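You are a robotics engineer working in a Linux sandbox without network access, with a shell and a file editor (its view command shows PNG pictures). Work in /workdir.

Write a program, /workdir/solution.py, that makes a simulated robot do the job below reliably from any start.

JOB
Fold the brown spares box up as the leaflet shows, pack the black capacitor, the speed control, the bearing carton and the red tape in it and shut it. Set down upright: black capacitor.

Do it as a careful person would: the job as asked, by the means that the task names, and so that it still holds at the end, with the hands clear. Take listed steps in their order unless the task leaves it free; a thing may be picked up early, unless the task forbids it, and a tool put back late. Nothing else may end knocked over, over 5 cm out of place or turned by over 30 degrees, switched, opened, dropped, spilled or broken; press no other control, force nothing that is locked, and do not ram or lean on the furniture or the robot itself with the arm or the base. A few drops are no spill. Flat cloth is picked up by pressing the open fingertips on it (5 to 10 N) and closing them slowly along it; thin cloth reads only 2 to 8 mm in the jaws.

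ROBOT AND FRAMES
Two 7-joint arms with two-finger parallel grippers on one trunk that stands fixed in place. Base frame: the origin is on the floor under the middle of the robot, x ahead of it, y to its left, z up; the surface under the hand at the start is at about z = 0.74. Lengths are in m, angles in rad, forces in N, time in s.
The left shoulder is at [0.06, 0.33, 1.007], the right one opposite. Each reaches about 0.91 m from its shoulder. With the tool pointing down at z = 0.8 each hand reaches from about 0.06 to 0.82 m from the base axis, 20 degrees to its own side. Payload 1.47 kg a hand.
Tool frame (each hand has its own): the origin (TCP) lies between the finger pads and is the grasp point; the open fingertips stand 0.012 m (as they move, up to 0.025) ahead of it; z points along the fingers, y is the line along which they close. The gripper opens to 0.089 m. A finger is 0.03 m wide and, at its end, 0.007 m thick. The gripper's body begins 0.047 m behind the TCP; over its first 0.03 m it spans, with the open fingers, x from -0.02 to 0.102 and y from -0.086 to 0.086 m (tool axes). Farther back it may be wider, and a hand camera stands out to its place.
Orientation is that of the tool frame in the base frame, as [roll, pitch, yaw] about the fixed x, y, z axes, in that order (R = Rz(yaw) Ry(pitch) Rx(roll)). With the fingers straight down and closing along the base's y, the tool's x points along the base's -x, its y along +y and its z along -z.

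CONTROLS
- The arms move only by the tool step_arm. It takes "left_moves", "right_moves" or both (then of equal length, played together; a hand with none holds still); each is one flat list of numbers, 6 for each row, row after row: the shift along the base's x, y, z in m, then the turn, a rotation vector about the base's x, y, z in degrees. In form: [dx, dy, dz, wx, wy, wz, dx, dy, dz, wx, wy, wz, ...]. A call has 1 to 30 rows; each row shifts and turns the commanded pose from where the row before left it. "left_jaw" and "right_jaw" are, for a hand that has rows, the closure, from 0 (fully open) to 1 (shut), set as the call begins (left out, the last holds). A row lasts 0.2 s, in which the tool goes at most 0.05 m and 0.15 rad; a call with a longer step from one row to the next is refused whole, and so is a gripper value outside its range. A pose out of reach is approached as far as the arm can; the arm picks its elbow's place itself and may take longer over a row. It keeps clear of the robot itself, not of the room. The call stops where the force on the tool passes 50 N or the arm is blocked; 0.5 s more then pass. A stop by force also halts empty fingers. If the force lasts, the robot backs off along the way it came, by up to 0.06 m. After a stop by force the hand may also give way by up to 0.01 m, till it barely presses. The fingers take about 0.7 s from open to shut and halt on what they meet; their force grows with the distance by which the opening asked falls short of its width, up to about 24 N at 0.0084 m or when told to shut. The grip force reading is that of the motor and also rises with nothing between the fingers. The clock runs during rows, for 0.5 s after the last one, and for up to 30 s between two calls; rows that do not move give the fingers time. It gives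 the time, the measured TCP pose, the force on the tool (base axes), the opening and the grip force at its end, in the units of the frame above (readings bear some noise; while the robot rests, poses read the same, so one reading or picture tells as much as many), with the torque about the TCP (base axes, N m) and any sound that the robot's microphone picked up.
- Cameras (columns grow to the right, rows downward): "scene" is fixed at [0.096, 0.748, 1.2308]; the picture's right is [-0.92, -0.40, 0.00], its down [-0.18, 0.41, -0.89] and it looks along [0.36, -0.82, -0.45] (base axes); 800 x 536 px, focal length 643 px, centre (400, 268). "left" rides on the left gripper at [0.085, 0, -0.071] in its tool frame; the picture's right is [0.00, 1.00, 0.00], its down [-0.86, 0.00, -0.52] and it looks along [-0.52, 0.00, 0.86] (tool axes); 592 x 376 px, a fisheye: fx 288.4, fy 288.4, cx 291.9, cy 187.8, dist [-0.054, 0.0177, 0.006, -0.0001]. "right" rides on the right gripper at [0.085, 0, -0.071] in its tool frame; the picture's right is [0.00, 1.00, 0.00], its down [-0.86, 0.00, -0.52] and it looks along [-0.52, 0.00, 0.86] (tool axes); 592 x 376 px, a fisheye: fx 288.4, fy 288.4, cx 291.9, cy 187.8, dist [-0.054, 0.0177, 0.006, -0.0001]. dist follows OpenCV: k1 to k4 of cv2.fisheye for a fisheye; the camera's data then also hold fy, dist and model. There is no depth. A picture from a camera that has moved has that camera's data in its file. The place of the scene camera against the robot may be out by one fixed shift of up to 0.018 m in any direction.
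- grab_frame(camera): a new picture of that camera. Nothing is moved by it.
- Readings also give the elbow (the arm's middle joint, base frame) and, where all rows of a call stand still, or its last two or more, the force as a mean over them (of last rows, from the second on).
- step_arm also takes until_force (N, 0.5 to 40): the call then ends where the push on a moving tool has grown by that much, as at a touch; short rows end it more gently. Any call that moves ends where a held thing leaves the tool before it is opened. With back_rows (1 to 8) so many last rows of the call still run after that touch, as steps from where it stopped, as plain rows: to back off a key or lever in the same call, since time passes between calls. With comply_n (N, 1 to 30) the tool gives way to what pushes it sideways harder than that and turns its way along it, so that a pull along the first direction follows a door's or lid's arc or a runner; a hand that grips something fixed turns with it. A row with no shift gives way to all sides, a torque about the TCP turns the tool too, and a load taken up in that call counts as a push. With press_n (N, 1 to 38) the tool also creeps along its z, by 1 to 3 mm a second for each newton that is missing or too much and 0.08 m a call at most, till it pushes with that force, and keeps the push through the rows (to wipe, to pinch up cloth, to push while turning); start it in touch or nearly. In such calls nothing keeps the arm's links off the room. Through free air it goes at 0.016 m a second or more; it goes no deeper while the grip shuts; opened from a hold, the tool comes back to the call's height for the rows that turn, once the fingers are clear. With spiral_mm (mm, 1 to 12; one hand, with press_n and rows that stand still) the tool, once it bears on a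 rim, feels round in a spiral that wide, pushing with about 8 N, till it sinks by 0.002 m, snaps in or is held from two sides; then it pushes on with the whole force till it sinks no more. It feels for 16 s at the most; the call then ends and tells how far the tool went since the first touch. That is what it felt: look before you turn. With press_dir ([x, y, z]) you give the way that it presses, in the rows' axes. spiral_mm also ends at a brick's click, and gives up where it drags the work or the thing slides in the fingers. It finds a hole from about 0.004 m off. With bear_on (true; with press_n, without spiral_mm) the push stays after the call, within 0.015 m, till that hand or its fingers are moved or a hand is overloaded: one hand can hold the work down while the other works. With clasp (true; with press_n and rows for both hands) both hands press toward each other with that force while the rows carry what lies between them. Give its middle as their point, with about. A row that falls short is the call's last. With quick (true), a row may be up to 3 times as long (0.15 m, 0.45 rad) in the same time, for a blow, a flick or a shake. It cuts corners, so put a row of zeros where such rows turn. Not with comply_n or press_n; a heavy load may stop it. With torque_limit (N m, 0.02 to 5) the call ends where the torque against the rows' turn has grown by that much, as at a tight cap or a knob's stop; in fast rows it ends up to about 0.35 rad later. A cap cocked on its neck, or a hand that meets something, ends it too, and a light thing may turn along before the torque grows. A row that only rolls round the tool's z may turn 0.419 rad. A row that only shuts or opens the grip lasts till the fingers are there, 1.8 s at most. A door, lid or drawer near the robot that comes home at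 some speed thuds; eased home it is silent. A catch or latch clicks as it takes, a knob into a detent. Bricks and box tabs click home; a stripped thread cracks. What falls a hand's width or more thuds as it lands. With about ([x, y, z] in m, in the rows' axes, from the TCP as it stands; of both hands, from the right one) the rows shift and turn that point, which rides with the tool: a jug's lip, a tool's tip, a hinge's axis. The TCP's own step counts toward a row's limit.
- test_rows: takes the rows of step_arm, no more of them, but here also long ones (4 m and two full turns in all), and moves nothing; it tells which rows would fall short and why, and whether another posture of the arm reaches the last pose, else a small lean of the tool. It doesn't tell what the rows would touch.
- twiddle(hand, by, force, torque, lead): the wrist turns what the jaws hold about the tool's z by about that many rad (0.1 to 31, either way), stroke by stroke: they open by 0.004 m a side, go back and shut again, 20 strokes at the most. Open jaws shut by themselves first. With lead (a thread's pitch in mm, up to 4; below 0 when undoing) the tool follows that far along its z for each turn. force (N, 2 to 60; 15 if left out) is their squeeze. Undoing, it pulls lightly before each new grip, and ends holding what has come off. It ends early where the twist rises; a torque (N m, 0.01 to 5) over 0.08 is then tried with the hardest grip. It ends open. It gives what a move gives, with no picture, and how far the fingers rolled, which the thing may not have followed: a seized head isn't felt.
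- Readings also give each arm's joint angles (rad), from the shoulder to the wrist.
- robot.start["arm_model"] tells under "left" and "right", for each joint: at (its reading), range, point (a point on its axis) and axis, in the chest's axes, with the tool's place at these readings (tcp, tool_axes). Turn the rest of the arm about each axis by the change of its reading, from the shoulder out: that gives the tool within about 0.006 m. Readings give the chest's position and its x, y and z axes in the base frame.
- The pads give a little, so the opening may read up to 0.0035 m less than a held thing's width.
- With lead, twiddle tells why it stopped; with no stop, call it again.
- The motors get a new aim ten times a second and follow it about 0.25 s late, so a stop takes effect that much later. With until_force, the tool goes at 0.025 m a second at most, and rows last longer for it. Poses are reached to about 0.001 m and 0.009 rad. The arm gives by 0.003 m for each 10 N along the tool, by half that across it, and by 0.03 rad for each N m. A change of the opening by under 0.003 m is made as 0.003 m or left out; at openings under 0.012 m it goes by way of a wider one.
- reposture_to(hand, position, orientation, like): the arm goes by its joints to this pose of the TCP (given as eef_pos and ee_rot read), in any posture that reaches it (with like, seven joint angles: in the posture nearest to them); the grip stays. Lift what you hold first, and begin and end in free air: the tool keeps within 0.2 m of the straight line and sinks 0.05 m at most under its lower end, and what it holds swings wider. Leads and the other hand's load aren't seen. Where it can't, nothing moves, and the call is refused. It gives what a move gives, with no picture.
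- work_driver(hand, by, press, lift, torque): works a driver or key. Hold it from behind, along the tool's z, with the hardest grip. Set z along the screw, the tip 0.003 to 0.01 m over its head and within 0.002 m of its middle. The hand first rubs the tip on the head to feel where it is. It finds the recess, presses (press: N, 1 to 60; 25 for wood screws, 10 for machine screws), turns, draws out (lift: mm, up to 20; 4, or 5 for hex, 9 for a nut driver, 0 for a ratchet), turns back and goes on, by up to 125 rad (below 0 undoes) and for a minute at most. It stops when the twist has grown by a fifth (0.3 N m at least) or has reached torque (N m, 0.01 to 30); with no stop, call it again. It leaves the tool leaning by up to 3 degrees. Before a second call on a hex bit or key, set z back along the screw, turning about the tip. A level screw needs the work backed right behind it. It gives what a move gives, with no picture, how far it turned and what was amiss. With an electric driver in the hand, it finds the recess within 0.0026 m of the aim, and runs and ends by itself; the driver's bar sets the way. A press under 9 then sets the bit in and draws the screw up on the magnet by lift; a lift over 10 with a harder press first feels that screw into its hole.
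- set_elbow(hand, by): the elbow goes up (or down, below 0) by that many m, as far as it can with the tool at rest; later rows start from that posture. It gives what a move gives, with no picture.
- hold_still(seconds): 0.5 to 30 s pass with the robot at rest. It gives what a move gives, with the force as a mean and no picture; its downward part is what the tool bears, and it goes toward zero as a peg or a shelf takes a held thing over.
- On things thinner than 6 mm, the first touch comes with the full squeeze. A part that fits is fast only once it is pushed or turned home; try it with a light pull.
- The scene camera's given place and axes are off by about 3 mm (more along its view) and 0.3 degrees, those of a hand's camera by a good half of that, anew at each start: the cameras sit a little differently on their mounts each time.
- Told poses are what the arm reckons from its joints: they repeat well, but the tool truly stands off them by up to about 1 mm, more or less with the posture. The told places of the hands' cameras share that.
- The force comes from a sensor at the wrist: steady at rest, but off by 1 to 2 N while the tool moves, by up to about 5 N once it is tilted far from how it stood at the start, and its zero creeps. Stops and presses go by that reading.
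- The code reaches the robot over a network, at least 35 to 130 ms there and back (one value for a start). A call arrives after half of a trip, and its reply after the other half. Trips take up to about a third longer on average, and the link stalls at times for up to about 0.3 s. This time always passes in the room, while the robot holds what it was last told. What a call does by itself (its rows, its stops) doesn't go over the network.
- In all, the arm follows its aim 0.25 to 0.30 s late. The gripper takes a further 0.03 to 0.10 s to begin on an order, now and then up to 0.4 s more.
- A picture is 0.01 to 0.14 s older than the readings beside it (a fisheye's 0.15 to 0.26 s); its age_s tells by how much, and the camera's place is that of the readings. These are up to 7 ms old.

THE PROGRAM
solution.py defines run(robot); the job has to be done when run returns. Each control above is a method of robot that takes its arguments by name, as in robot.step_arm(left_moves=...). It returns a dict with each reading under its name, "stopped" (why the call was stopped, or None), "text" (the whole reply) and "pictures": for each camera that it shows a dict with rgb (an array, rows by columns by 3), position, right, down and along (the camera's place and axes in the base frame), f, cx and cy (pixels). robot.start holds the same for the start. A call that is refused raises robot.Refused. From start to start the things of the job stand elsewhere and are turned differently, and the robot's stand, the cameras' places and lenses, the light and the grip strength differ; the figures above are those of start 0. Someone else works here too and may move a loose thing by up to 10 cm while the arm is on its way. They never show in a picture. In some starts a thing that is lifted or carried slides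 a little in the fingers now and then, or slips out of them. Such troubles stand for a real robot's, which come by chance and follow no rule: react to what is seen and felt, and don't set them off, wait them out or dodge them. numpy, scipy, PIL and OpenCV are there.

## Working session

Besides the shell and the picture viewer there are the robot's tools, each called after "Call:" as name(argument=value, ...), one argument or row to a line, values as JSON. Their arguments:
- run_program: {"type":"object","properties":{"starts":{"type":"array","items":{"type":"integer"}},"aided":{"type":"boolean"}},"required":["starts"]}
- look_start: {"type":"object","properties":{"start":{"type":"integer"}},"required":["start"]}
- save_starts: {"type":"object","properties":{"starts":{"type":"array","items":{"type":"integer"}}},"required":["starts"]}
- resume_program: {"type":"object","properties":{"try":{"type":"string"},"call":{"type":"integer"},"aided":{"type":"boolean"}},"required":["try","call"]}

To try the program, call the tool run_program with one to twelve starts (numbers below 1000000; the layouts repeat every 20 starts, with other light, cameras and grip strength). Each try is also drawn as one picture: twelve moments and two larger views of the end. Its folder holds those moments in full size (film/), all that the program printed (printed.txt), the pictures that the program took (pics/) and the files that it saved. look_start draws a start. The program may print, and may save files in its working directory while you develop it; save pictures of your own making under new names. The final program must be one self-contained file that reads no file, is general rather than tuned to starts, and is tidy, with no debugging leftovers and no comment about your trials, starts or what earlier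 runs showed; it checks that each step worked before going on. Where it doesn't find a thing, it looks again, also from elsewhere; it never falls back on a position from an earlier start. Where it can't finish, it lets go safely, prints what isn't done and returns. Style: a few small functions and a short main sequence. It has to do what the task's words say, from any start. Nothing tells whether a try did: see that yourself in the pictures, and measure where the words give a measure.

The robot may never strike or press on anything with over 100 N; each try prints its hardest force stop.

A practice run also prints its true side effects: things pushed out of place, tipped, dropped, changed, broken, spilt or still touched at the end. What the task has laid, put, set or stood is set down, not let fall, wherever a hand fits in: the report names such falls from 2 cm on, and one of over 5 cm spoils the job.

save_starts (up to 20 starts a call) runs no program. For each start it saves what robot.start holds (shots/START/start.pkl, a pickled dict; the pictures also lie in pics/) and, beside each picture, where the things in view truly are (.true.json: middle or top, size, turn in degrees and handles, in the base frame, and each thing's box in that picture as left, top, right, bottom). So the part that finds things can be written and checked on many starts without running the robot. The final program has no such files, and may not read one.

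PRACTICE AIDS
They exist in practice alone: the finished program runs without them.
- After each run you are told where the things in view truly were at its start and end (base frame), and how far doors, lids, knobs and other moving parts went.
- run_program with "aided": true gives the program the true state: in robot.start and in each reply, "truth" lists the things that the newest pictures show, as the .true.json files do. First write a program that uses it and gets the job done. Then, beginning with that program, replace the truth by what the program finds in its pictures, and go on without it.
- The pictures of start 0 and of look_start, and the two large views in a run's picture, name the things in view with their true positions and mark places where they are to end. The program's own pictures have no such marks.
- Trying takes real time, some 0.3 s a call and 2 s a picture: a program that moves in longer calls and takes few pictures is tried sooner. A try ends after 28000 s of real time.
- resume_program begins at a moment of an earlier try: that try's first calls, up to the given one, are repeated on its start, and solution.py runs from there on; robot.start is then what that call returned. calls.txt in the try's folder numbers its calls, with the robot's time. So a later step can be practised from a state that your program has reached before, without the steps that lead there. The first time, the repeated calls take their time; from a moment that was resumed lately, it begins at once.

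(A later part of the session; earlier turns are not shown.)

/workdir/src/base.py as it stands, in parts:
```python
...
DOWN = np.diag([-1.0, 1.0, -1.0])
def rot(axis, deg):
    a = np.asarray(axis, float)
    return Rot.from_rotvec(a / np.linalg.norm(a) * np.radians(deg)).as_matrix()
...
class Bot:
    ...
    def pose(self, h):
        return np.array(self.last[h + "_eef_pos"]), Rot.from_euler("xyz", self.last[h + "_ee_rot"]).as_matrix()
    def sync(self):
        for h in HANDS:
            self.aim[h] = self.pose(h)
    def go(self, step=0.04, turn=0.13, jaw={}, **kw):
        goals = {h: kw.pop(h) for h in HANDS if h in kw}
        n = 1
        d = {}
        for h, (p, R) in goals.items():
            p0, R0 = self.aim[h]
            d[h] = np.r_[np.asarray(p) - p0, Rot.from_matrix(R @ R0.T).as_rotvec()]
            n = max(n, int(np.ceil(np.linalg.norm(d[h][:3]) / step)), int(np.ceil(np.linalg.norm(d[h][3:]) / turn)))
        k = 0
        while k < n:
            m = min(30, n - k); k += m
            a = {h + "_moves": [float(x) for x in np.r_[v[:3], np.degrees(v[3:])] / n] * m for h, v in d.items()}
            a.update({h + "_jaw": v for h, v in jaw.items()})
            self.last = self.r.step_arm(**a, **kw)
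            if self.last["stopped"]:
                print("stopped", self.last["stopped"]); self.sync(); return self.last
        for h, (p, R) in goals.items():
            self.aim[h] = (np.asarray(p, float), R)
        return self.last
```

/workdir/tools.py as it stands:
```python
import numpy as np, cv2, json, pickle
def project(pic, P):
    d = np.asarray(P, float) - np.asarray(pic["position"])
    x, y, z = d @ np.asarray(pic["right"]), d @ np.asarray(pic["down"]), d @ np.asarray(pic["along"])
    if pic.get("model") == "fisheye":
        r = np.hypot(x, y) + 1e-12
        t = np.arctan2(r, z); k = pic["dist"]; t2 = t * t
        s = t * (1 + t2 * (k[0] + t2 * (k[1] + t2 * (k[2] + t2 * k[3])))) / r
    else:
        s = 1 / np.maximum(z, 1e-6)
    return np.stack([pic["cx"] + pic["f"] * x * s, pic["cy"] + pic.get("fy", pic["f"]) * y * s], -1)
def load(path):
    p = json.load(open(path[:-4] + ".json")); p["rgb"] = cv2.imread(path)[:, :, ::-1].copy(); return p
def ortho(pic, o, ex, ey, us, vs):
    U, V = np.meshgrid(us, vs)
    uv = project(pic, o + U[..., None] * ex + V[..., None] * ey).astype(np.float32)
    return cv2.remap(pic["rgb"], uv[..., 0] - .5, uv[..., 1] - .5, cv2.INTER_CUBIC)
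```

View /workdir/v/a.png

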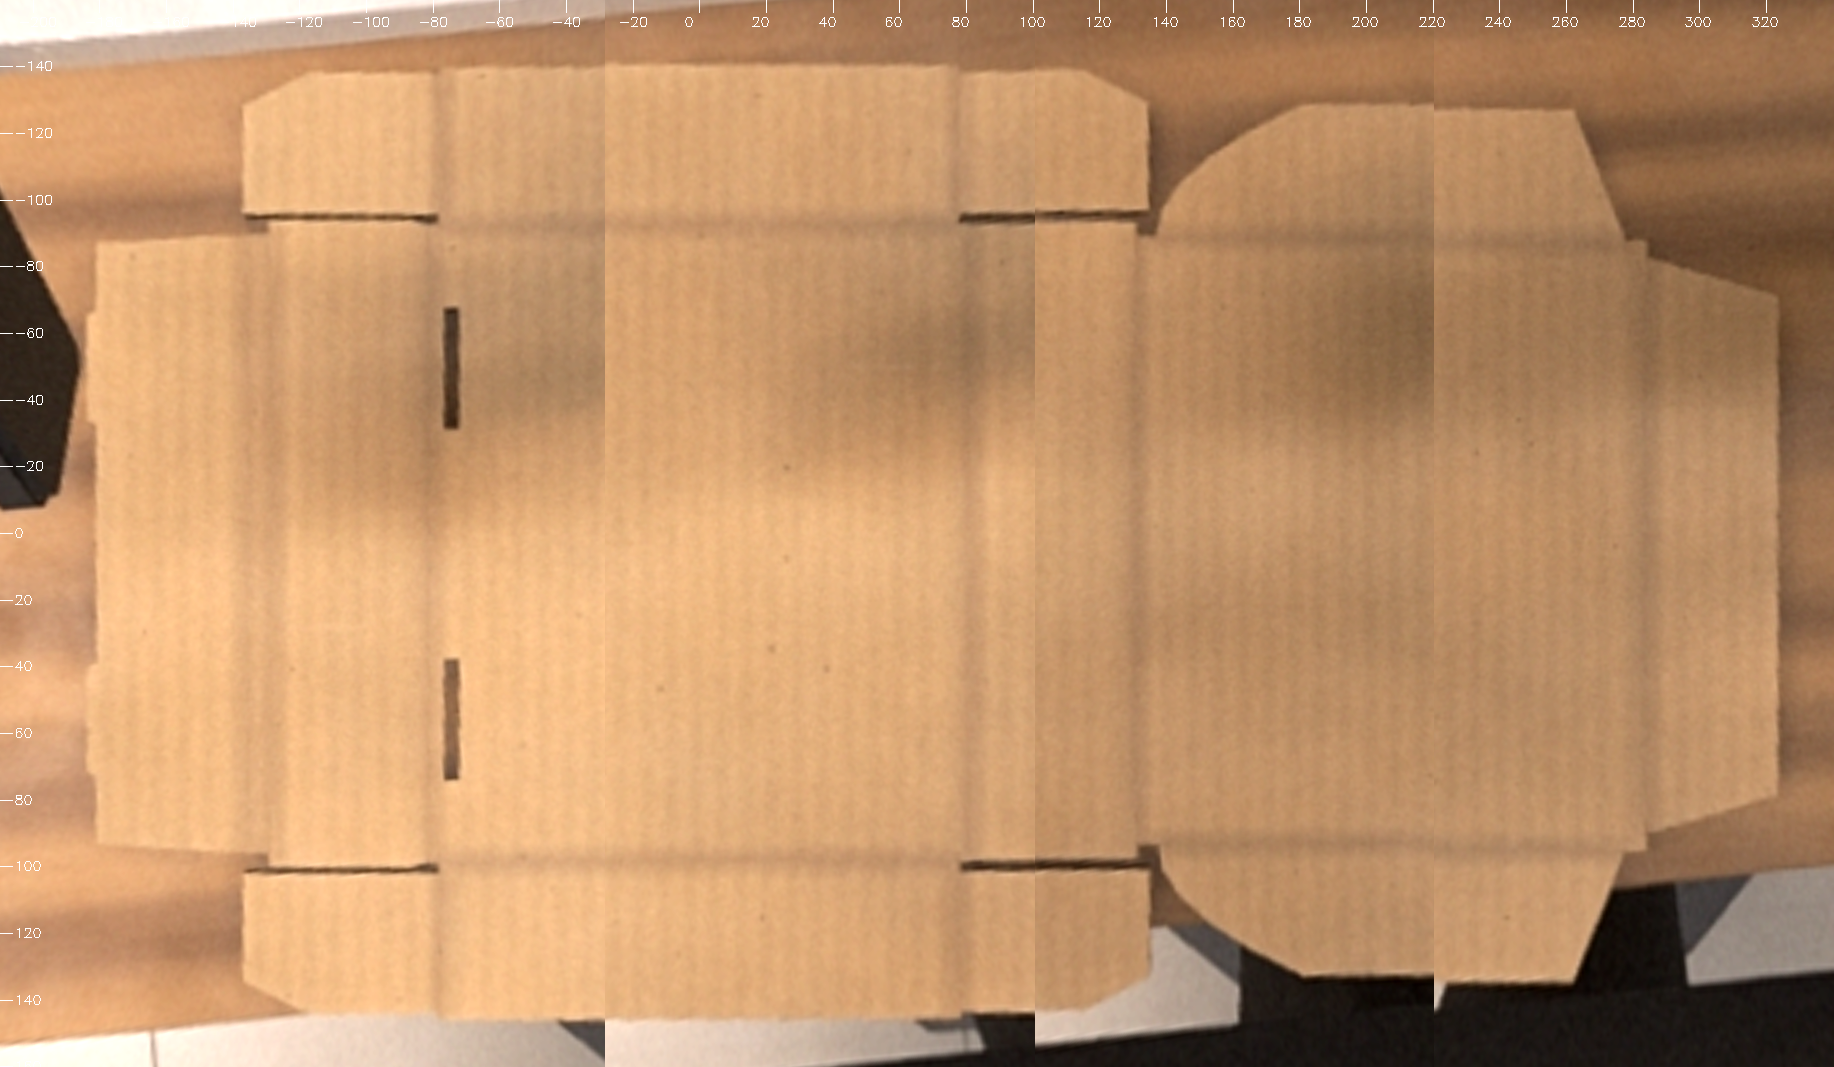

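```bash
cd /workdir
cat > src/t2.py <<'EOF'
def run(robot):
    b = Bot(robot)
    def show(tag):
        r = b.last
        print(tag, r["clock"], r["left_eef_pos"], r["left_ee_rot"], r["left_contact_force"], r["left_opening"], r["stopped"])
    P = np.array([0.55, 0.47, 0.80])
    b.go(left=(P + Z * .1, DOWN), jaw={"left": 1})
    first = True
    for jaw, ax, deg in [(1, X, 0), (1, X, 10), (1, X, 20), (1, X, 30), (1, X, 45), (1, X, 60), (1, X, -30), (1, Y, 15), (1, Y, 30), (1, Y, 45), (1, Y, -20), (0, X, 0), (.25, X, 0), (.5, X, 0), (.75, X, 0), (0, X, 15), (0, X, 30), (0, X, 45)]:
        R = rot(ax, deg) @ DOWN
        h = 0.775 if jaw == 1 else 0.795
        b.go(left=(P, R), jaw={"left": jaw})
        b.go(left=([P[0], P[1], h], R))
        if first: show("above")
        b.go(left=([P[0], P[1], 0.74], R), step=0.0015, until_force=3)
        if first: print(b.last["text"])
        b.last = robot.hold_still(seconds=0.5)
        show(f"jaw {jaw} ax {ax} deg {deg}")
        b.sync()
        b.go(left=(P, R))
        if first: show("up")
        first = False
    print(robot.test_rows(left_moves=[0.3,0,0,0,0,0, 0.3,0,0,0,0,0]))
    print(robot.test_rows(left_moves=[0.03,0,0,0,0,0]))
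    print([a for a in dir(robot) if not a.startswith("_")])
EOF
cat src/base.py src/t2.py > solution.py
```

```text
(no output)
```

Call:
run_program(
  starts=[3],
  aided=true,
)

```text
start 3: the program ran to its end; ended at 138 s after 93 calls; force stops 0; side effects: none; picture: runs/003_start3/film.png
truly, at the start (base frame, m): brown spares box middle [0.589, 0.152, 0.741], turned 166.0 degrees; black capacitor middle [0.624, -0.295, 0.768], turned -155.0 degrees; brown spares box inside top [0.588, 0.15, 0.743], turned 166.0 degrees; speed control middle [0.58, -0.422, 0.77], turned -166.0 degrees; bearing carton middle [0.659, -0.394, 0.764], turned -152.0 degrees; red tape middle [0.546, -0.326, 0.761], turned -160.0 degrees; brown spares box right back ear middle [0.446, 0.079, 0.741], turned to 0.0 degrees (shut 90.0, open 0.0); brown spares box right side middle [0.472, 0.182, 0.741], turned to 0.0 degrees (shut 90.0, open 0.0); brown spares box back wall middle [0.563, 0.049, 0.741], turned to -0.0 degrees (shut 90.0, open 0.0); brown spares box right lid wing middle [0.43, -0.024, 0.741], turned to 0.0 degrees (shut 90.0, open 0.0); brown spares box right front ear middle [0.498, 0.286, 0.741], turned to -0.0 degrees (shut 90.0, open 0.0); brown spares box lid middle [0.538, -0.048, 0.741], turned to 0.0 degrees (shut 90.0, open 0.0); brown spares box front wall middle [0.615, 0.254, 0.741], turned to -0.0 degrees (shut 90.0, open 0.0); brown spares box wall top middle [0.622, 0.281, 0.741], turned to -0.0 degrees (shut 90.0, open 0.0); brown spares box left back ear middle [0.68, 0.02, 0.741], turned to 0.0 degrees (shut 90.0, open 0.0); brown spares box left side middle [0.706, 0.122, 0.741], turned to 0.0 degrees (shut 90.0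, open 0.0)
truly, at the end (base frame, m): brown spares box middle [0.589, 0.152, 0.741], turned 166.0 degrees; black capacitor middle [0.624, -0.295, 0.768], turned -155.0 degrees; brown spares box inside top [0.588, 0.15, 0.743], turned 166.0 degrees; speed control middle [0.58, -0.422, 0.77], turned -166.0 degrees; bearing carton middle [0.659, -0.394, 0.764], turned -152.0 degrees; red tape middle [0.546, -0.326, 0.761], turned -160.0 degrees; brown spares box inner wall middle [0.628, 0.307, 0.741], turned to 0.0 degrees (shut 90.0, open 0.0); brown spares box right front ear middle [0.498, 0.286, 0.741], turned to -0.0 degrees (shut 90.0, open 0.0); brown spares box wall top middle [0.622, 0.281, 0.741], turned to -0.0 degrees (shut 90.0, open 0.0); brown spares box front wall middle [0.615, 0.254, 0.741], turned to -0.0 degrees (shut 90.0, open 0.0); brown spares box right side middle [0.472, 0.182, 0.741], turned to 0.0 degrees (shut 90.0, open 0.0); brown spares box left front ear middle [0.732, 0.227, 0.741], turned to -0.0 degrees (shut 90.0, open 0.0); tub middle [0.747, 0.775, 0.76], turned -90.0 degrees; brown spares box left side middle [0.706, 0.122, 0.741], turned to 0.0 degrees (shut 90.0, open 0.0); brown spares box lid flap middle [0.515, -0.141, 0.741], turned to 0.0 degrees (shut 90.0, open 0.0); brown spares box right back ear middle [0.446, 0.079, 0.741], turned to 0.0 degrees (shut 90.0, open 0.0)
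truly, parts that move: brown spares box right back ear turns from 90 (shut) to 0 (open) degrees: 0 at the start, 0 to 0 on the way, 0 at the end; brown spares box right side turns from 90 (shut) to 0 (open) degrees: 0 at the start, 0 to 0 on the way, 0 at the end; brown spares box back wall turns from 90 (shut) to 0 (open) degrees: -0 at the start, -0 to -0 on the way, -0 at the end; brown spares box right lid wing turns from 90 (shut) to 0 (open) degrees: 0 at the start, 0 to 0 on the way, 0 at the end; brown spares box right front ear turns from 90 (shut) to 0 (open) degrees: -0 at the start, -0 to -0 on the way, -0 at the end; brown spares box lid turns from 90 (shut) to 0 (open) degrees: 0 at the start, 0 to 0 on the way, 0 at the end; brown spares box front wall turns from 90 (shut) to 0 (open) degrees: -0 at the start, -0 to -0 on the way, -0 at the end; brown spares box wall top turns from 90 (shut) to 0 (open) degrees: -0 at the start, -0 to -0 on the way, -0 at the end
 'speed control', 'centre': [0.58, -0.422, 0.77], 'size': [0.045, 0.045, 0.036], 'yaw': -166.0, 'tilt': 0, 'foot_top_z': [0.752, 0.788]}, {'name': 'bearing carton', 'centre': [0.659, -0.394, 0.764], 'size': [0.04, 0.04, 0.025], 'yaw': -152.0, 'tilt': 0, 'foot_top_z': [0.752, 0.777]}, {'name': 'red tape', 'centre': [0.546, -0.326, 0.761], 'size': [0.054, 0.054, 0.019], 'yaw': -160.0, 'tilt': 0, 'foot_top_z': [0.752, 0.771]}, {'name': 'brown spares box inner wall', 'centre': [0.628, 0.307, 0.741], 'handles': [[0.632, 0.322, 0.741]], 'moves': 'turns', 'axis': [0.97, -0.25, 0.0], 'pivot': [0.622, 0.284, 0.741], 'now': 0.0, 'shut_open': [90.0, 0.0]}, {'name': 'brown spares box right front ear', 'centre': [0.498, 0.286, 0.741], 'handles': [[0.508, 0.307, 0.741]], 'moves': 'turns', 'axis': [0.97, -0.25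, 0.0], 'pivot': [0.491, 0.257, 0.741], 'now': -0.0, 'shut_open': [90.0, 0.0]}, {'name': 'brown spares box wall top', 'centre': [0.622, 0.281, 0.741], 'moves': 'turns', 'axis': [0.97, -0.25, 0.0], 'pivot': [0.621, 0.278, 0.741], 'now': -0.0, 'shut_open': [90.0, 0.0]}, {'name': 'brown spares box front wall', 'centre': [0.615, 0.254, 0.741], 'moves': 'turns', 'axis': [0.97, -0.25, 0.0], 'pivot': [0.609, 0.231, 0.741], 'now': -0.0, 'shut_open': [90.0, 0.0]}, {'name': 'brown spares box right side', 'centre': [0.472, 0.182, 0.741], 'moves': 'turns', 'axis': [0.25, 0.97, 0.0], 'pivot': [0.495, 0.176, 0.741], 'now': 0.0, 'shut_open': [90.0, 0.0]}, {'name': 'brown spares box left front ear', 'centre': [0.732, 0.227, 0.741], 'handles': [[0.728, 0.251, 0.741]], 'moves': 'turns', 'axis': [0.97, -0.25, 0.0], 'pivot': [0.726, 0.198, 0.741], 'now': -0.0, 'shut_open': [90.0, 0.0]}, {'name': 'tub', 'centre': [0.747, 0.775, 0.76], 'size': [0.15, 0.11, 0.04], 'yaw': -90.0, 'tilt': 0, 'foot_top_z': [0.74, 0.78]}, {'name': 'brown spares box left side', 'centre': [0.706, 0.122, 0.741], 'moves': 'turns', 'axis': [-0.25, -0.97, 0.0], 'pivot': [0.682, 0.128, 0.741], 'now': 0.0, 'shut_open': [90.0, 0.0]}, {'name': 'brown spares box lid flap', 'centre': [0.515, -0.141, 0.741], 'handles': [[0.512, -0.153, 0.741]], 'moves': 'turns', 'axis': [-0.97, 0.25, 0.0], 'pivot': [0.52, -0.122, 0.741], 'now': 0.0, 'shut_open': [90.0, 0.0]}, {'name': 'brown spares box right back ear', 'centre': [0.446, 0.079, 0.741], 'handles': [[0.445, 0.059, 0.741]], 'moves': 'turns', 'axis': [-0.97, 0.25, 0.0], 'pivot': [0.452, 0.106, 0.741], 'now': 0.0, 'shut_open': [90.0, 0.0]}], 'pictures': {}}
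['Refused', 'start']
```

```bash
cd /workdir; grep -v '^stopped' runs/003*/printed.txt | cut -c1-220 | head -48
```

```text
above 6.7 [0.5505, 0.47, 0.7754] [-3.14, -0.002, 3.14] [0.3, -0.1, 0.3] 0.0 None
clock: 9.1
left_eef_pos: [0.551, 0.4692, 0.7649]
left_ee_rot: [-3.14, -0.002, 3.14]
left_contact_force: [-0.1, 0.1, 0.5]
left_ft_torque: [0.0, 0.0, 0.0]
left_opening: 0.0
left_finger_force: 19.8
left_joint angles: [1.895, -0.827, -2.08, 2.012, -0.949, 0.911, -2.8]
left_elbow: [0.178, 0.536, 1.1858]
right_eef_pos: [0.3789, -0.2658, 1.0825]
right_ee_rot: [-3.142, 0.002, -3.141]
right_contact_force: [-0.4, -0.2, -0.2]
right_ft_torque: [0.04, -0.06, 0.0]
right_opening: 0.0888
right_finger_force: 0.0
right_joint angles: [1.286, -0.784, -0.707, 2.161, -0.478, 1.621, -2.426]
right_elbow: [0.043, -0.511, 1.243]
left joints allow a turn about the tool's z of: [0.349, -6.283]
chest position: [-0.0, 0.0001, 1.0069]
chest axes: [[1.0, 0.0, 0.0], [0.0, 1.0, 0.0], [0.0, 0.0, 1.0]]
jaw 1 ax [1. 0. 0.] deg 0 10.1 [0.551, 0.4691, 0.7649] [-3.14, 0.0, 3.14] [-0.1, -0.1, 0.4] 0.0 None
up 10.9 [0.5492, 0.4709, 0.7998] [3.141, 0.0, 3.141] [0.1, 0.5, -0.3] 0.0 None
jaw 1 ax [1. 0. 0.] deg 10 16.0 [0.5495, 0.4701, 0.7654] [2.967, 0.0, -3.14] [0.3, 0.0, 0.2] 0.0 None
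jaw 1 ax [1. 0. 0.] deg 20 22.0 [0.5498, 0.4702, 0.765] [2.793, 0.003, 3.138] [1.0, 0.1, 0.4] 0.0 None
jaw 1 ax [1. 0. 0.] deg 30 28.8 [0.5498, 0.4703, 0.7643] [2.618, 0.0, -3.138] [0.6, 0.0, 0.2] 0.0 None
jaw 1 ax [1. 0. 0.] deg 45 35.5 [0.55, 0.4699, 0.7618] [2.356, 0.0, -3.14] [0.4, -0.6, 0.2] 0.0 None
jaw 1 ax [1. 0. 0.] deg 60 41.6 [0.5502, 0.4694, 0.7665] [2.089, -0.002, 3.141] [0.6, 0.1, 0.3] 0.0 None
jaw 1 ax [1. 0. 0.] deg -30 50.1 [0.5503, 0.4711, 0.7636] [-2.616, -0.002, 3.138] [0.4, 0.2, 0.4] 0.0 None
jaw 1 ax [0. 1. 0.] deg 15 56.4 [0.5497, 0.4694, 0.768] [-3.136, -0.26, -3.14] [0.2, 0.3, 0.3] 0.0 None
jaw 1 ax [0. 1. 0.] deg 30 62.0 [0.5504, 0.47, 0.7695] [3.14, -0.52, 3.138] [0.5, 0.2, -0.1] 0.0 None
jaw 1 ax [0. 1. 0.] deg 45 68.7 [0.5502, 0.4704, 0.7688] [3.138, -0.789, -3.137] [0.4, 0.0, 0.0] 0.0 None
jaw 1 ax [0. 1. 0.] deg -20 75.7 [0.5494, 0.47, 0.7684] [3.136, 0.353, 3.14] [0.2, 0.3, 0.4] 0.0 None
jaw 0 ax [1. 0. 0.] deg 0 86.1 [0.5503, 0.4696, 0.7531] [-3.138, -0.003, -3.14] [-0.3, 0.0, 0.5] 0.0888 None
jaw 0.25 ax [1. 0. 0.] deg 0 95.7 [0.5503, 0.4702, 0.7601] [-3.14, 0.0, -3.14] [0.2, 0.3, -0.1] 0.0667 None
jaw 0.5 ax [1. 0. 0.] deg 0 104.5 [0.5499, 0.47, 0.7642] [-3.141, 0.002, -3.14] [0.2, 0.4, 0.4] 0.0448 None
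jaw 0.75 ax [1. 0. 0.] deg 0 113.0 [0.5499, 0.4698, 0.7659] [-3.142, -0.004, 3.136] [0.3, 0.1, 0.3] 0.0216 None
jaw 0 ax [1. 0. 0.] deg 15 121.9 [0.5502, 0.4702, 0.7651] [2.883, 0.002, -3.138] [0.4, 0.1, 0.5] 0.0888 None
jaw 0 ax [1. 0. 0.] deg 30 130.1 [0.5493, 0.4692, 0.7757] [2.615, -0.002, 3.137] [0.0, 0.5, 1.4] 0.0888 None
jaw 0 ax [1. 0. 0.] deg 45 136.5 [0.5501, 0.4702, 0.7851] [2.356, 0.007, -3.14] [0.5, 1.1, 1.6] 0.0883 None
{'stopped': None, 'text': 'left hand would fall short: row 1, 2 (row 1: joint 1 at its end (1 is at the shoulder); short by 0.069 m and 0.0 rad; no clear posture reaches the last pose from here)', 'left hand would fall s
{'stopped': None, 'text': 'every row is in reach', 'every row is in reach': '', 'truth': [{'name': 'brown spares box', 'centre': [0.589, 0.152, 0.741], 'size': [0.193, 0.163, 0.003], 'yaw': 166.0, 'tilt': 0, 'foot_top_z'
['Refused', 'start']
```

```bash
cd /workdir
cat > src/dev.py <<'EOF'
SHORT = {"left side": "LS", "right side": "RS", "left front ear": "LFE", "right front ear": "RFE", "left back ear": "LBE", "right back ear": "RBE",
         "front wall": "FW", "wall top": "WT", "inner wall": "IW", "back wall": "BW", "lid": "LID", "left lid wing": "LW", "right lid wing": "RW", "lid flap": "FL"}
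def tsum(r):
    out = []
    for t in r.get("truth") or []:
        n = t["name"]
        if n == "brown spares box":
            out.append("box %s %s t%s" % (t["centre"], t["yaw"], t.get("tilt")))
        elif n[17:] in SHORT and abs(t["now"]) > 0.5:
            out.append("%s %d" % (SHORT[n[17:]], t["now"]))
    return " ".join(sorted(out))
def tbox(r):
    T = {t["name"]: t for t in r["truth"]}
    t = T["brown spares box"]
    yaw = t["yaw"]
    return np.array([t["centre"][0], t["centre"][1], 0.74]), rot(Z, yaw)
EOF
cat > src/t3.py <<'EOF'
def run(robot):
    b = Bot(robot)
    o, B = tbox(robot.start)
    def tip(p, az, tilt=np.eye(3), ahead=24.7, side=0):
        R = B @ tilt @ rot(Z, az - 180) @ DOWN
        return o + B @ np.array(p) / 1e3 - R @ np.array([0, side, ahead]) / 1e3, R
    def show(tag, pic=False):
        r = b.last
        p, R = b.pose("left")
        t = robot.grab_frame(camera="scene") if pic else r
        print(tag, r["clock"], np.round(B.T @ (p + R[:, 2] * .0247 - o) * 1e3, 1), np.round(B.T @ r["left_contact_force"], 1), np.round(B.T @ r["right_contact_force"], 1), tsum(t))
    rt = rot(X, -20)
    b.go(right=tip([0, 105, 80], 0 + 90, rt, 12.7), left=tip([160, -20, 80], 90, rot(Y, 10)), jaw={"left": 1})
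    b.go(right=tip([0, 105, 12], 0 + 90, rt, 12.7))
    b.last = robot.step_arm(right_moves=[0] * 6 * 5, press_n=20, bear_on=True)
    show("hold")
    T = rot(Y, 10)
    b.go(left=tip([160, -20, 8], 90, T))
    b.go(left=tip([160, -20, 1.6], 90, T))
    show("down")
    b.go(left=tip([152, -20, 1.6], 90, T))
    show("near")
    b.go(left=tip([148.5, -20, 1.6], 90, T))
    show("push", True)
    for a in (5, 10, 20, 30, 45, 60, 75, 90):
        c, s = np.cos(np.radians(a)), np.sin(np.radians(a))
        r = 46 if a < 40 else 42
        b.go(left=tip([96.5 + 6 + r * c, -20, 1.6 + r * s], 90, T), step=0.004)
        show(f"a {a}", a in (20, 90))
    b.go(left=tip([170, -20, 40], 90, T), step=0.01)
    show("off", True)
    b.last = robot.hold_still(seconds=5)
    show("wait", True)
EOF
cat src/base.py src/dev.py src/t3.py > solution.py
```

```text
(no output)
```

Call:
run_program(
  starts=[3],
  aided=true,
)

```text
start 3: the program ran to its end; ended at 27 s after 22 calls; force stops 0; side effects: spares box lid is still touched; picture: runs/004_start3/film.png
truly, at the start (base frame, m): brown spares box middle [0.589, 0.152, 0.741], turned 166.0 degrees; black capacitor middle [0.624, -0.295, 0.768], turned -155.0 degrees; brown spares box inside top [0.588, 0.15, 0.743], turned 166.0 degrees; speed control middle [0.58, -0.422, 0.77], turned -166.0 degrees; bearing carton middle [0.659, -0.394, 0.764], turned -152.0 degrees; red tape middle [0.546, -0.326, 0.761], turned -160.0 degrees; brown spares box right back ear middle [0.446, 0.079, 0.741], turned to 0.0 degrees (shut 90.0, open 0.0); brown spares box right side middle [0.472, 0.182, 0.741], turned to 0.0 degrees (shut 90.0, open 0.0); brown spares box back wall middle [0.563, 0.049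, 0.741], turned to -0.0 degrees (shut 90.0, open 0.0); brown spares box right lid wing middle [0.43, -0.024, 0.741], turned to 0.0 degrees (shut 90.0, open 0.0); brown spares box right front ear middle [0.498, 0.286, 0.741], turned to -0.0 degrees (shut 90.0, open 0.0); brown spares box lid middle [0.538, -0.048, 0.741], turned to 0.0 degrees (shut 90.0, open 0.0); brown spares box front wall middle [0.615, 0.254, 0.741], turned to -0.0 degrees (shut 90.0, open 0.0); brown spares box wall top middle [0.622, 0.281, 0.741], turned to -0.0 degrees (shut 90.0, open 0.0); brown spares box left back ear middle [0.68, 0.02, 0.741], turned to 0.0 degrees (shut 90.0, open 0.0); brown spares box left side middle [0.706, 0.122, 0.741], turned to 0.0 degrees (shut 90.0, open 0.0)
truly, at the end (base frame, m): brown spares box middle [0.59, 0.155, 0.742], turned 166.0 degrees; black capacitor middle [0.624, -0.295, 0.768], turned -155.0 degrees; brown spares box inside top [0.589, 0.153, 0.743], turned 166.0 degrees; speed control middle [0.58, -0.422, 0.77], turned -166.0 degrees; bearing carton middle [0.659, -0.394, 0.764], turned -152.0 degrees; red tape middle [0.546, -0.326, 0.761], turned -160.0 degrees; brown spares box back wall middle [0.564, 0.052, 0.741], turned to -0.1 degrees (shut 90.0, open 0.0); brown spares box lid middle [0.54, -0.045, 0.741], turned to 0.1 degrees (shut 90.0, open 0.0); brown spares box right side middle [0.472, 0.184, 0.742], turned to 0.0 degrees (shut 90.0, open 0.0); brown spares box right back ear middle [0.447, 0.082, 0.742], turned to 0.0 degrees (shut 90.0, open 0.0); brown spares box right front ear middle [0.499, 0.288, 0.742], turned to 0.0 degrees (shut 90.0, open 0.0); brown spares box left back ear middle [0.681, 0.024, 0.742],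 turned to 0.0 degrees (shut 90.0, open 0.0); brown spares box right lid wing middle [0.432, -0.021, 0.742], turned to 0.2 degrees (shut 90.0, open 0.0); brown spares box left lid wing middle [0.646, -0.075, 0.742], turned to 0.1 degrees (shut 90.0, open 0.0); brown spares box lid flap middle [0.516, -0.138, 0.742], turned to 0.0 degrees (shut 90.0, open 0.0); brown spares box left side middle [0.707, 0.126, 0.742], turned to 0.0 degrees (shut 90.0, open 0.0)
truly, parts that move: brown spares box right back ear turns from 90 (shut) to 0 (open) degrees: 0 at the start, 0 to 0 on the way, 0 at the end; brown spares box right side turns from 90 (shut) to 0 (open) degrees: 0 at the start, 0 to 0 on the way, 0 at the end; brown spares box back wall turns from 90 (shut) to 0 (open) degrees: -0 at the start, -0.1 to -0 on the way, -0.1 at the end; brown spares box right lid wing turns from 90 (shut) to 0 (open) degrees: 0 at the start, 0 to 0.2 on the way, 0.2 at the end; brown spares box right front ear turns from 90 (shut) to 0 (open) degrees: -0 at the start, -0 to -0 on the way, 0 at the end; brown spares box lid turns from 90 (shut) to 0 (open) degrees: 0 at the start, 0 to 0.1 on the way, 0.1 at the end; brown spares box front wall turns from 90 (shut) to 0 (open) degrees: -0 at the start, -0 to -0 on the way, 0 at the end; brown spares box wall top turns from 90 (shut) to 0 (open) degrees: -0 at the start, -0 to -0 on the way, -0 at the end
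hold 6.0 [160.2 -19.2  81.1] [-0.  -0.4  0.1] [0.6 1.4 4.1] box [0.589, 0.152, 0.742] 166.0 t0
down 7.8 [160.  -19.8   2.1] [-0.3 -0.1  0.1] [ 0.9  5.5 18. ] box [0.589, 0.155, 0.741] 166.0 t0
near 8.6 [151.6 -19.5   2.5] [-0.   0.1  0.1] [ 1.2  5.9 17.8] box [0.589, 0.155, 0.741] 166.0 t0
push 9.4 [148.8 -19.6   2.6] [-0.2 -0.4  0.2] [ 1.2  6.1 18.1] box [0.589, 0.155, 0.741] 166.0 t0
a 5 10.4 [148.8 -19.6   6.2] [-0.2 -0.   0. ] [ 1.2  7.9 18.8] box [0.589, 0.155, 0.741] 166.0 t0
a 10 11.4 [147.5 -18.8  10.6] [-0.  -0.2 -0.2] [ 1.1  7.7 18.3] box [0.589, 0.155, 0.742] 166.0 t0
a 20 12.6 [145.9 -19.4  18.2] [-0.2  0.   0.1] [ 1.   7.5 18.3] box [0.59, 0.155, 0.742] 166.0 t0
a 30 13.9 [142.  -19.5  25.5] [-0.  -0.4  0.2] [ 0.9  7.2 18.1] box [0.59, 0.155, 0.742] 166.0 t0
a 45 15.3 [131.8 -18.9  32.4] [-0.2 -0.6  0.4] [ 0.8  7.1 17.9] box [0.59, 0.155, 0.742] 166.0 t0
a 60 16.4 [123.1 -19.4  39. ] [-0.3  0.   0.3] [ 1.   7.3 18.2] box [0.59, 0.155, 0.742] 166.0 t0
a 75 17.6 [112.8 -19.4  42.9] [-0.2 -0.   0.2] [ 0.8  7.2 18.1] box [0.59, 0.155, 0.742] 166.0 t0
a 90 18.8 [101.9 -19.2  44.6] [-0.3  0.   0. ] [ 1.2  5.8 17.9] box [0.59, 0.155, 0.742] 166.0 t0
off 20.9 [170.1 -19.   41.5] [-0.4 -0.2  0.2] [ 1.1  5.9 17.9] box [0.59, 0.155, 0.742] 166.0 t0
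wait 26.5 [170.1 -18.9  41.4] [-0.6 -0.4  0.1] [ 1.   5.4 17.9] box [0.59, 0.155, 0.742] 166.0 t0
```

```bash
cd /workdir; cat > src/t3.py <<'EOF'
def run(robot):
    b = Bot(robot)
    o, B = tbox(robot.start)
    def tip(p, az, tilt=np.eye(3), ahead=24.7, side=0):
        R = B @ tilt @ rot(Z, az - 180) @ DOWN
        return o + B @ np.array(p) / 1e3 - R @ np.array([0, side, ahead]) / 1e3, R
    def show(tag, pic=False):
        r = b.last
        p, R = b.pose("left")
        t = robot.grab_frame(camera="scene") if pic else r
        print(tag, r["clock"], np.round(B.T @ (p + R[:, 2] * .0247 - o) * 1e3, 1), np.round(B.T @ r["left_contact_force"], 1), np.round(B.T @ r["right_contact_force"], 1), tsum(t))
    rt = rot(X, -20)
    T = rot(Y, 0)
    b.go(right=tip([0, 55, 80], 0 + 90, rt, 12.7), left=tip([160, -40, 80], 270, T), jaw={"left": 1})
    b.go(right=tip([0, 55, 12], 0 + 90, rt, 12.7))
    b.go(right=tip([0, 55, 3], 0 + 90, rt, 12.7), step=0.003)
    show("hold")
    b.go(left=tip([160, -40, 8], 270, T))
    b.go(left=tip([160, -40, 0], 270, T))
    show("down")
    for x in (152, 150, 149, 148):
        b.go(left=tip([x, -40, 0], 270, T))
        show("near")
    for a in (3, 6, 10, 20, 30, 45, 60, 75, 90):
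        c, s = np.cos(np.radians(a)), np.sin(np.radians(a))
        r = 45.5 if a < 40 else 42
        b.go(left=tip([96.5 + 6 + r * c, -40, r * s], 270, T), step=0.004)
        show(f"a {a}", a in (20, 90))
    b.go(left=tip([170, -40, 40], 270, T), step=0.01)
    show("off", True)
    b.last = robot.hold_still(seconds=5)
    show("wait")
EOF
cat src/base.py src/dev.py src/t3.py > solution.py
```

```text
(no output)
```

Call:
run_program(
  starts=[3],
  aided=true,
)

```text
start 3: the program ran to its end; ended at 32 s after 23 calls; force stops 0; side effects: none; picture: runs/005_start3/film.png
truly, at the start (base frame, m): brown spares box middle [0.589, 0.152, 0.741], turned 166.0 degrees; black capacitor middle [0.624, -0.295, 0.768], turned -155.0 degrees; brown spares box inside top [0.588, 0.15, 0.743], turned 166.0 degrees; speed control middle [0.58, -0.422, 0.77], turned -166.0 degrees; bearing carton middle [0.659, -0.394, 0.764], turned -152.0 degrees; red tape middle [0.546, -0.326, 0.761], turned -160.0 degrees; brown spares box right back ear middle [0.446, 0.079, 0.741], turned to 0.0 degrees (shut 90.0, open 0.0); brown spares box right side middle [0.472, 0.182, 0.741], turned to 0.0 degrees (shut 90.0, open 0.0); brown spares box back wall middle [0.563, 0.049, 0.741], turned to -0.0 degrees (shut 90.0, open 0.0); brown spares box right lid wing middle [0.43, -0.024, 0.741], turned to 0.0 degrees (shut 90.0, open 0.0); brown spares box right front ear middle [0.498, 0.286, 0.741], turned to -0.0 degrees (shut 90.0, open 0.0); brown spares box lid middle [0.538, -0.048, 0.741], turned to 0.0 degrees (shut 90.0, open 0.0); brown spares box front wall middle [0.615, 0.254, 0.741], turned to -0.0 degrees (shut 90.0, open 0.0); brown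 spares box wall top middle [0.622, 0.281, 0.741], turned to -0.0 degrees (shut 90.0, open 0.0); brown spares box left back ear middle [0.68, 0.02, 0.741], turned to 0.0 degrees (shut 90.0, open 0.0); brown spares box left side middle [0.706, 0.122, 0.741], turned to 0.0 degrees (shut 90.0, open 0.0)
truly, at the end (base frame, m): brown spares box middle [0.589, 0.152, 0.741], turned 166.0 degrees; black capacitor middle [0.624, -0.295, 0.768], turned -155.0 degrees; brown spares box inside top [0.588, 0.15, 0.743], turned 166.0 degrees; speed control middle [0.58, -0.422, 0.77], turned -166.0 degrees; bearing carton middle [0.659, -0.394, 0.764], turned -152.0 degrees; red tape middle [0.546, -0.326, 0.761], turned -160.0 degrees; brown spares box lid middle [0.538, -0.048, 0.741], turned to 0.0 degrees (shut 90.0, open 0.0); brown spares box back wall middle [0.563, 0.049, 0.741], turned to -0.0 degrees (shut 90.0, open 0.0); brown spares box right lid wing middle [0.43, -0.024, 0.741], turned to 0.0 degrees (shut 90.0, open 0.0); brown spares box right back ear middle [0.446, 0.079, 0.741], turned to 0.0 degrees (shut 90.0, open 0.0); brown spares box lid flap middle [0.515, -0.141, 0.741], turned to 0.0 degrees (shut 90.0, open 0.0); brown spares box left lid wing middle [0.645, -0.078, 0.741], turned to 0.0 degrees (shut 90.0, open 0.0); brown spares box left back ear middle [0.68, 0.02, 0.741], turned to 0.0 degrees (shut 90.0, open 0.0); brown spares box right side middle [0.472, 0.182, 0.741], turned to 0.0 degrees (shut 90.0, open 0.0); brown spares box right front ear middle [0.498, 0.286, 0.741], turned to -0.0 degrees (shut 90.0, open 0.0); brown spares box left side middle [0.706, 0.122, 0.741], turned to 0.0 degrees (shut 90.0, open 0.0)
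truly, parts that move: brown spares box right back ear turns from 90 (shut) to 0 (open) degrees: 0 at the start, 0 to 0 on the way, 0 at the end; brown spares box right side turns from 90 (shut) to 0 (open) degrees: 0 at the start, 0 to 0 on the way, 0 at the end; brown spares box back wall turns from 90 (shut) to 0 (open) degrees: -0 at the start, -0 to -0 on the way, -0 at the end; brown spares box right lid wing turns from 90 (shut) to 0 (open) degrees: 0 at the start, 0 to 0 on the way, 0 at the end; brown spares box right front ear turns from 90 (shut) to 0 (open) degrees: -0 at the start, -0 to -0 on the way, -0 at the end; brown spares box lid turns from 90 (shut) to 0 (open) degrees: 0 at the start, 0 to 0 on the way, 0 at the end; brown spares box front wall turns from 90 (shut) to 0 (open) degrees: -0 at the start, -0 to -0 on the way, -0 at the end; brown spares box wall top turns from 90 (shut) to 0 (open) degrees: -0 at the start, -0 to -0 on the way, -0 at the end
hold 6.2 [151.5  -6.9 136.5] [-0.3 -0.6  0.2] [0.5 0.1 0.7] box [0.589, 0.152, 0.741] 166.0 t0
down 9.4 [152.7  -5.3 116.8] [-0.   0.1  0.3] [0.7 0.1 0.5] box [0.589, 0.152, 0.741] 166.0 t0
near 10.9 [153.3  -4.6 116.6] [ 0.2 -0.1  0.2] [0.6 0.1 0.7] box [0.589, 0.152, 0.741] 166.0 t0
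near 11.7 [151.4  -4.8 116.7] [-0.2 -0.3  0.1] [ 0.3 -0.   0.7] box [0.589, 0.152, 0.741] 166.0 t0
near 12.5 [150.   -4.2 116.6] [-0.2  0.   0. ] [0.5 0.  0.6] box [0.589, 0.152, 0.741] 166.0 t0
near 14.1 [149.1  -4.4 117.6] [-0.5 -0.  -0.1] [0.6 0.2 0.7] box [0.589, 0.152, 0.741] 166.0 t0
a 3 15.7 [149.4  -4.2 119.5] [-0.5 -0.1  0.2] [0.6 0.  0.5] box [0.589, 0.152, 0.741] 166.0 t0
a 6 16.5 [148.7  -4.7 121.1] [-0.3  0.   0. ] [0.3 0.1 0.6] box [0.589, 0.152, 0.741] 166.0 t0
a 10 17.3 [148.2  -4.9 124.5] [-0.3  0.   0.1] [0.6 0.  0.5] box [0.589, 0.152, 0.741] 166.0 t0
a 20 18.3 [146.6  -4.6 132.2] [-0.4  0.1  0.3] [0.7 0.2 0.8] box [0.589, 0.152, 0.741] 166.0 t0
a 30 19.4 [142.9  -5.2 139.3] [-0.2  0.   0.3] [0.5 0.3 0.8] box [0.589, 0.152, 0.741] 166.0 t0
a 45 20.7 [134.2  -3.6 146.7] [-0.5 -0.4 -0.2] [0.5 0.  0.7] box [0.589, 0.152, 0.741] 166.0 t0
a 60 21.7 [132.6  -5.3 146.7] [-0.2 -0.   0. ] [0.6 0.  0.6] box [0.589, 0.152, 0.741] 166.0 t0
a 75 22.9 [126.9  -3.2 149.8] [-0.2 -0.3  0.2] [0.6 0.1 0.6] box [0.589, 0.152, 0.741] 166.0 t0
a 90 24.1 [121.2  -1.8 151.6] [-0.3  0.1  0.1] [0.6 0.  0.2] box [0.589, 0.152, 0.741] 166.0 t0
off 26.1 [189.4  -2.5 149.9] [-0.3  0.1  0.2] [ 0.5 -0.1  0.4] box [0.589, 0.152, 0.741] 166.0 t0
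wait 31.7 [189.2  -2.3 150. ] [-0.3 -0.1  0. ] [ 0.5 -0.1  0.4] box [0.589, 0.152, 0.741] 166.0 t0
```

```bash
cd /workdir; sed -i 's/, 270, T/, 90, T/g' src/t3.py
python3 - <<'EOF'
s=open('src/base.py').read()
s=s.replace('''            if self.last["stopped"]:''','''            for l in self.last["text"].split("\\n"):
                if not l.startswith(("clock", "left_", "right_", "chest", "left joints", "right joints", "hardest", "stops so")): print("  !", l[:200])
            if self.last["stopped"]:''')
open('src/base.py','w').write(s)
EOF
cat src/base.py src/dev.py src/t3.py > solution.py
```

```text
(no output)
```

Call:
run_program(
  starts=[3],
  aided=true,
)

```text
start 3: the program ran to its end; ended at 28 s after 23 calls; force stops 0; side effects: none; picture: runs/006_start3/film.png
truly, at the start (base frame, m): brown spares box middle [0.589, 0.152, 0.741], turned 166.0 degrees; black capacitor middle [0.624, -0.295, 0.768], turned -155.0 degrees; brown spares box inside top [0.588, 0.15, 0.743], turned 166.0 degrees; speed control middle [0.58, -0.422, 0.77], turned -166.0 degrees; bearing carton middle [0.659, -0.394, 0.764], turned -152.0 degrees; red tape middle [0.546, -0.326, 0.761], turned -160.0 degrees; brown spares box right back ear middle [0.446, 0.079, 0.741], turned to 0.0 degrees (shut 90.0, open 0.0); brown spares box right side middle [0.472, 0.182, 0.741], turned to 0.0 degrees (shut 90.0, open 0.0); brown spares box back wall middle [0.563, 0.049, 0.741], turned to -0.0 degrees (shut 90.0, open 0.0); brown spares box right lid wing middle [0.43, -0.024, 0.741], turned to 0.0 degrees (shut 90.0, open 0.0); brown spares box right front ear middle [0.498, 0.286, 0.741], turned to -0.0 degrees (shut 90.0, open 0.0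); brown spares box lid middle [0.538, -0.048, 0.741], turned to 0.0 degrees (shut 90.0, open 0.0); brown spares box front wall middle [0.615, 0.254, 0.741], turned to -0.0 degrees (shut 90.0, open 0.0); brown spares box wall top middle [0.622, 0.281, 0.741], turned to -0.0 degrees (shut 90.0, open 0.0); brown spares box left back ear middle [0.68, 0.02, 0.741], turned to 0.0 degrees (shut 90.0, open 0.0); brown spares box left side middle [0.706, 0.122, 0.741], turned to 0.0 degrees (shut 90.0, open 0.0)
truly, at the end (base frame, m): brown spares box middle [0.591, 0.151, 0.742], turned 165.0 degrees; black capacitor middle [0.624, -0.295, 0.768], turned -155.0 degrees; brown spares box inside top [0.591, 0.149, 0.743], turned 165.0 degrees; speed control middle [0.58, -0.422, 0.77], turned -166.0 degrees; bearing carton middle [0.659, -0.394, 0.764], turned -152.0 degrees; red tape middle [0.546, -0.326, 0.761], turned -160.0 degrees; brown spares box back wall middle [0.565, 0.049, 0.742], turned to -0.0 degrees (shut 90.0, open 0.0); brown spares box right side middle [0.474, 0.181, 0.742], turned to -0.1 degrees (shut 90.0, open 0.0); brown spares box right front ear middle [0.501, 0.285, 0.742], turned to 0.1 degrees (shut 90.0, open 0.0); brown spares box right back ear middle [0.448, 0.079, 0.742], turned to 0.0 degrees (shut 90.0, open 0.0); brown spares box lid middle [0.539, -0.049, 0.742], turned to 0.0 degrees (shut 90.0, open 0.0); brown spares box left back ear middle [0.681, 0.019, 0.742], turned to 0.0 degrees (shut 90.0, open 0.0); brown spares box right lid wing middle [0.432, -0.024, 0.742], turned to -0.0 degrees (shut 90.0, open 0.0); brown spares box left side middle [0.708, 0.121, 0.742], turned to 0.0 degrees (shut 90.0, open 0.0); brown spares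 box left lid wing middle [0.646, -0.079, 0.741], turned to 0.0 degrees (shut 90.0, open 0.0); brown spares box front wall middle [0.618, 0.254, 0.742], turned to 0.0 degrees (shut 90.0, open 0.0)
truly, parts that move: brown spares box right back ear turns from 90 (shut) to 0 (open) degrees: 0 at the start, 0 to 0 on the way, 0 at the end; brown spares box right side turns from 90 (shut) to 0 (open) degrees: 0 at the start, -0.1 to 0 on the way, -0.1 at the end; brown spares box back wall turns from 90 (shut) to 0 (open) degrees: -0 at the start, -0 to -0 on the way, -0 at the end; brown spares box right lid wing turns from 90 (shut) to 0 (open) degrees: 0 at the start, 0 to 0 on the way, -0 at the end; brown spares box right front ear turns from 90 (shut) to 0 (open) degrees: -0 at the start, -0 to 0.1 on the way, 0.1 at the end; brown spares box lid turns from 90 (shut) to 0 (open) degrees: 0 at the start, 0 to 0 on the way, 0 at the end; brown spares box front wall turns from 90 (shut) to 0 (open) degrees: -0 at the start, -0 to -0 on the way, 0 at the end; brown spares box wall top turns from 90 (shut) to 0 (open) degrees: -0 at the start, -0 to -0 on the way, -0 at the end
  ! right hand out of reach, approached as far as the arm can: row 13 (row 13: joint 7 at its end (1 is at the shoulder); short by 0.037 m and 0.105 rad)
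hold 5.8 [160.  -39.8  79.8] [-0.7 -0.1  0. ] [0.7 0.2 0.8] box [0.589, 0.152, 0.741] 166.0 t0
down 7.6 [159.6 -40.3   0.4] [ 0.1 -0.4  0.4] [ 0.8 -0.   0.5] box [0.589, 0.152, 0.741] 166.0 t0
near 8.4 [ 1.514e+02 -4.000e+01 -1.000e-01] [-0.2 -0.   0.2] [0.9 0.  0.8] box [0.589, 0.152, 0.741] 166.0 t0
near 9.2 [149.4 -40.1   0.5] [ 0.3 -0.2  1.4] [0.8 0.3 0.6] box [0.59, 0.151, 0.742] 166.0 t0
near 10.0 [148.7 -40.2   0.3] [0.9 0.3 2.5] [0.6 0.  0.7] box [0.591, 0.151, 0.742] 166.0 t0
near 10.8 [147.9 -40.5   0.8] [0.3 0.3 1.7] [0.9 0.  0.5] box [0.591, 0.151, 0.742] 165.0 t0
a 3 11.6 [148.  -40.5   2.3] [-0.3  0.5  0. ] [ 0.8 -0.   0.7] box [0.591, 0.151, 0.742] 165.0 t0
a 6 12.4 [147.6 -39.9   4.6] [-0.4 -0.3  0.2] [ 0.6 -0.   0.6] box [0.591, 0.151, 0.742] 165.0 t0
a 10 13.2 [146.8 -40.5   7.8] [-0.7  0.1  0.3] [0.7 0.1 0.5] box [0.591, 0.151, 0.742] 165.0 t0
a 20 14.2 [144.  -40.4  16.1] [-0.4 -0.1 -0.1] [ 0.6 -0.   0.7] box [0.591, 0.151, 0.742] 165.0 t0
a 30 15.2 [141.6 -40.1  22.6] [ 0.  -0.1  0.5] [0.7 0.1 0.6] box [0.591, 0.151, 0.742] 165.0 t0
a 45 16.4 [132.1 -40.1  29.5] [-0.5 -0.2  0. ] [ 0.8 -0.   0.4] box [0.591, 0.151, 0.742] 165.0 t0
a 60 17.6 [122.8 -40.1  36.1] [-0.4 -0.1  0.4] [0.8 0.2 0.5] box [0.591, 0.151, 0.742] 165.0 t0
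a 75 18.8 [112.6 -39.9  40. ] [-0.4  0.   0.2] [0.6 0.  0.4] box [0.591, 0.151, 0.742] 165.0 t0
a 90 20.0 [102.2 -40.   42. ] [-0.6 -0.4  0.2] [0.7 0.1 0.5] box [0.591, 0.151, 0.742] 165.0 t0
off 22.1 [169.5 -40.2  39.5] [-0.3  0.1  0.1] [0.9 0.  0.3] box [0.591, 0.151, 0.742] 165.0 t0
wait 27.7 [170.5 -39.9  39.4] [-0.4  0.1  0.3] [0.6 0.1 0.4] box [0.591, 0.151, 0.742] 165.0 t0
```

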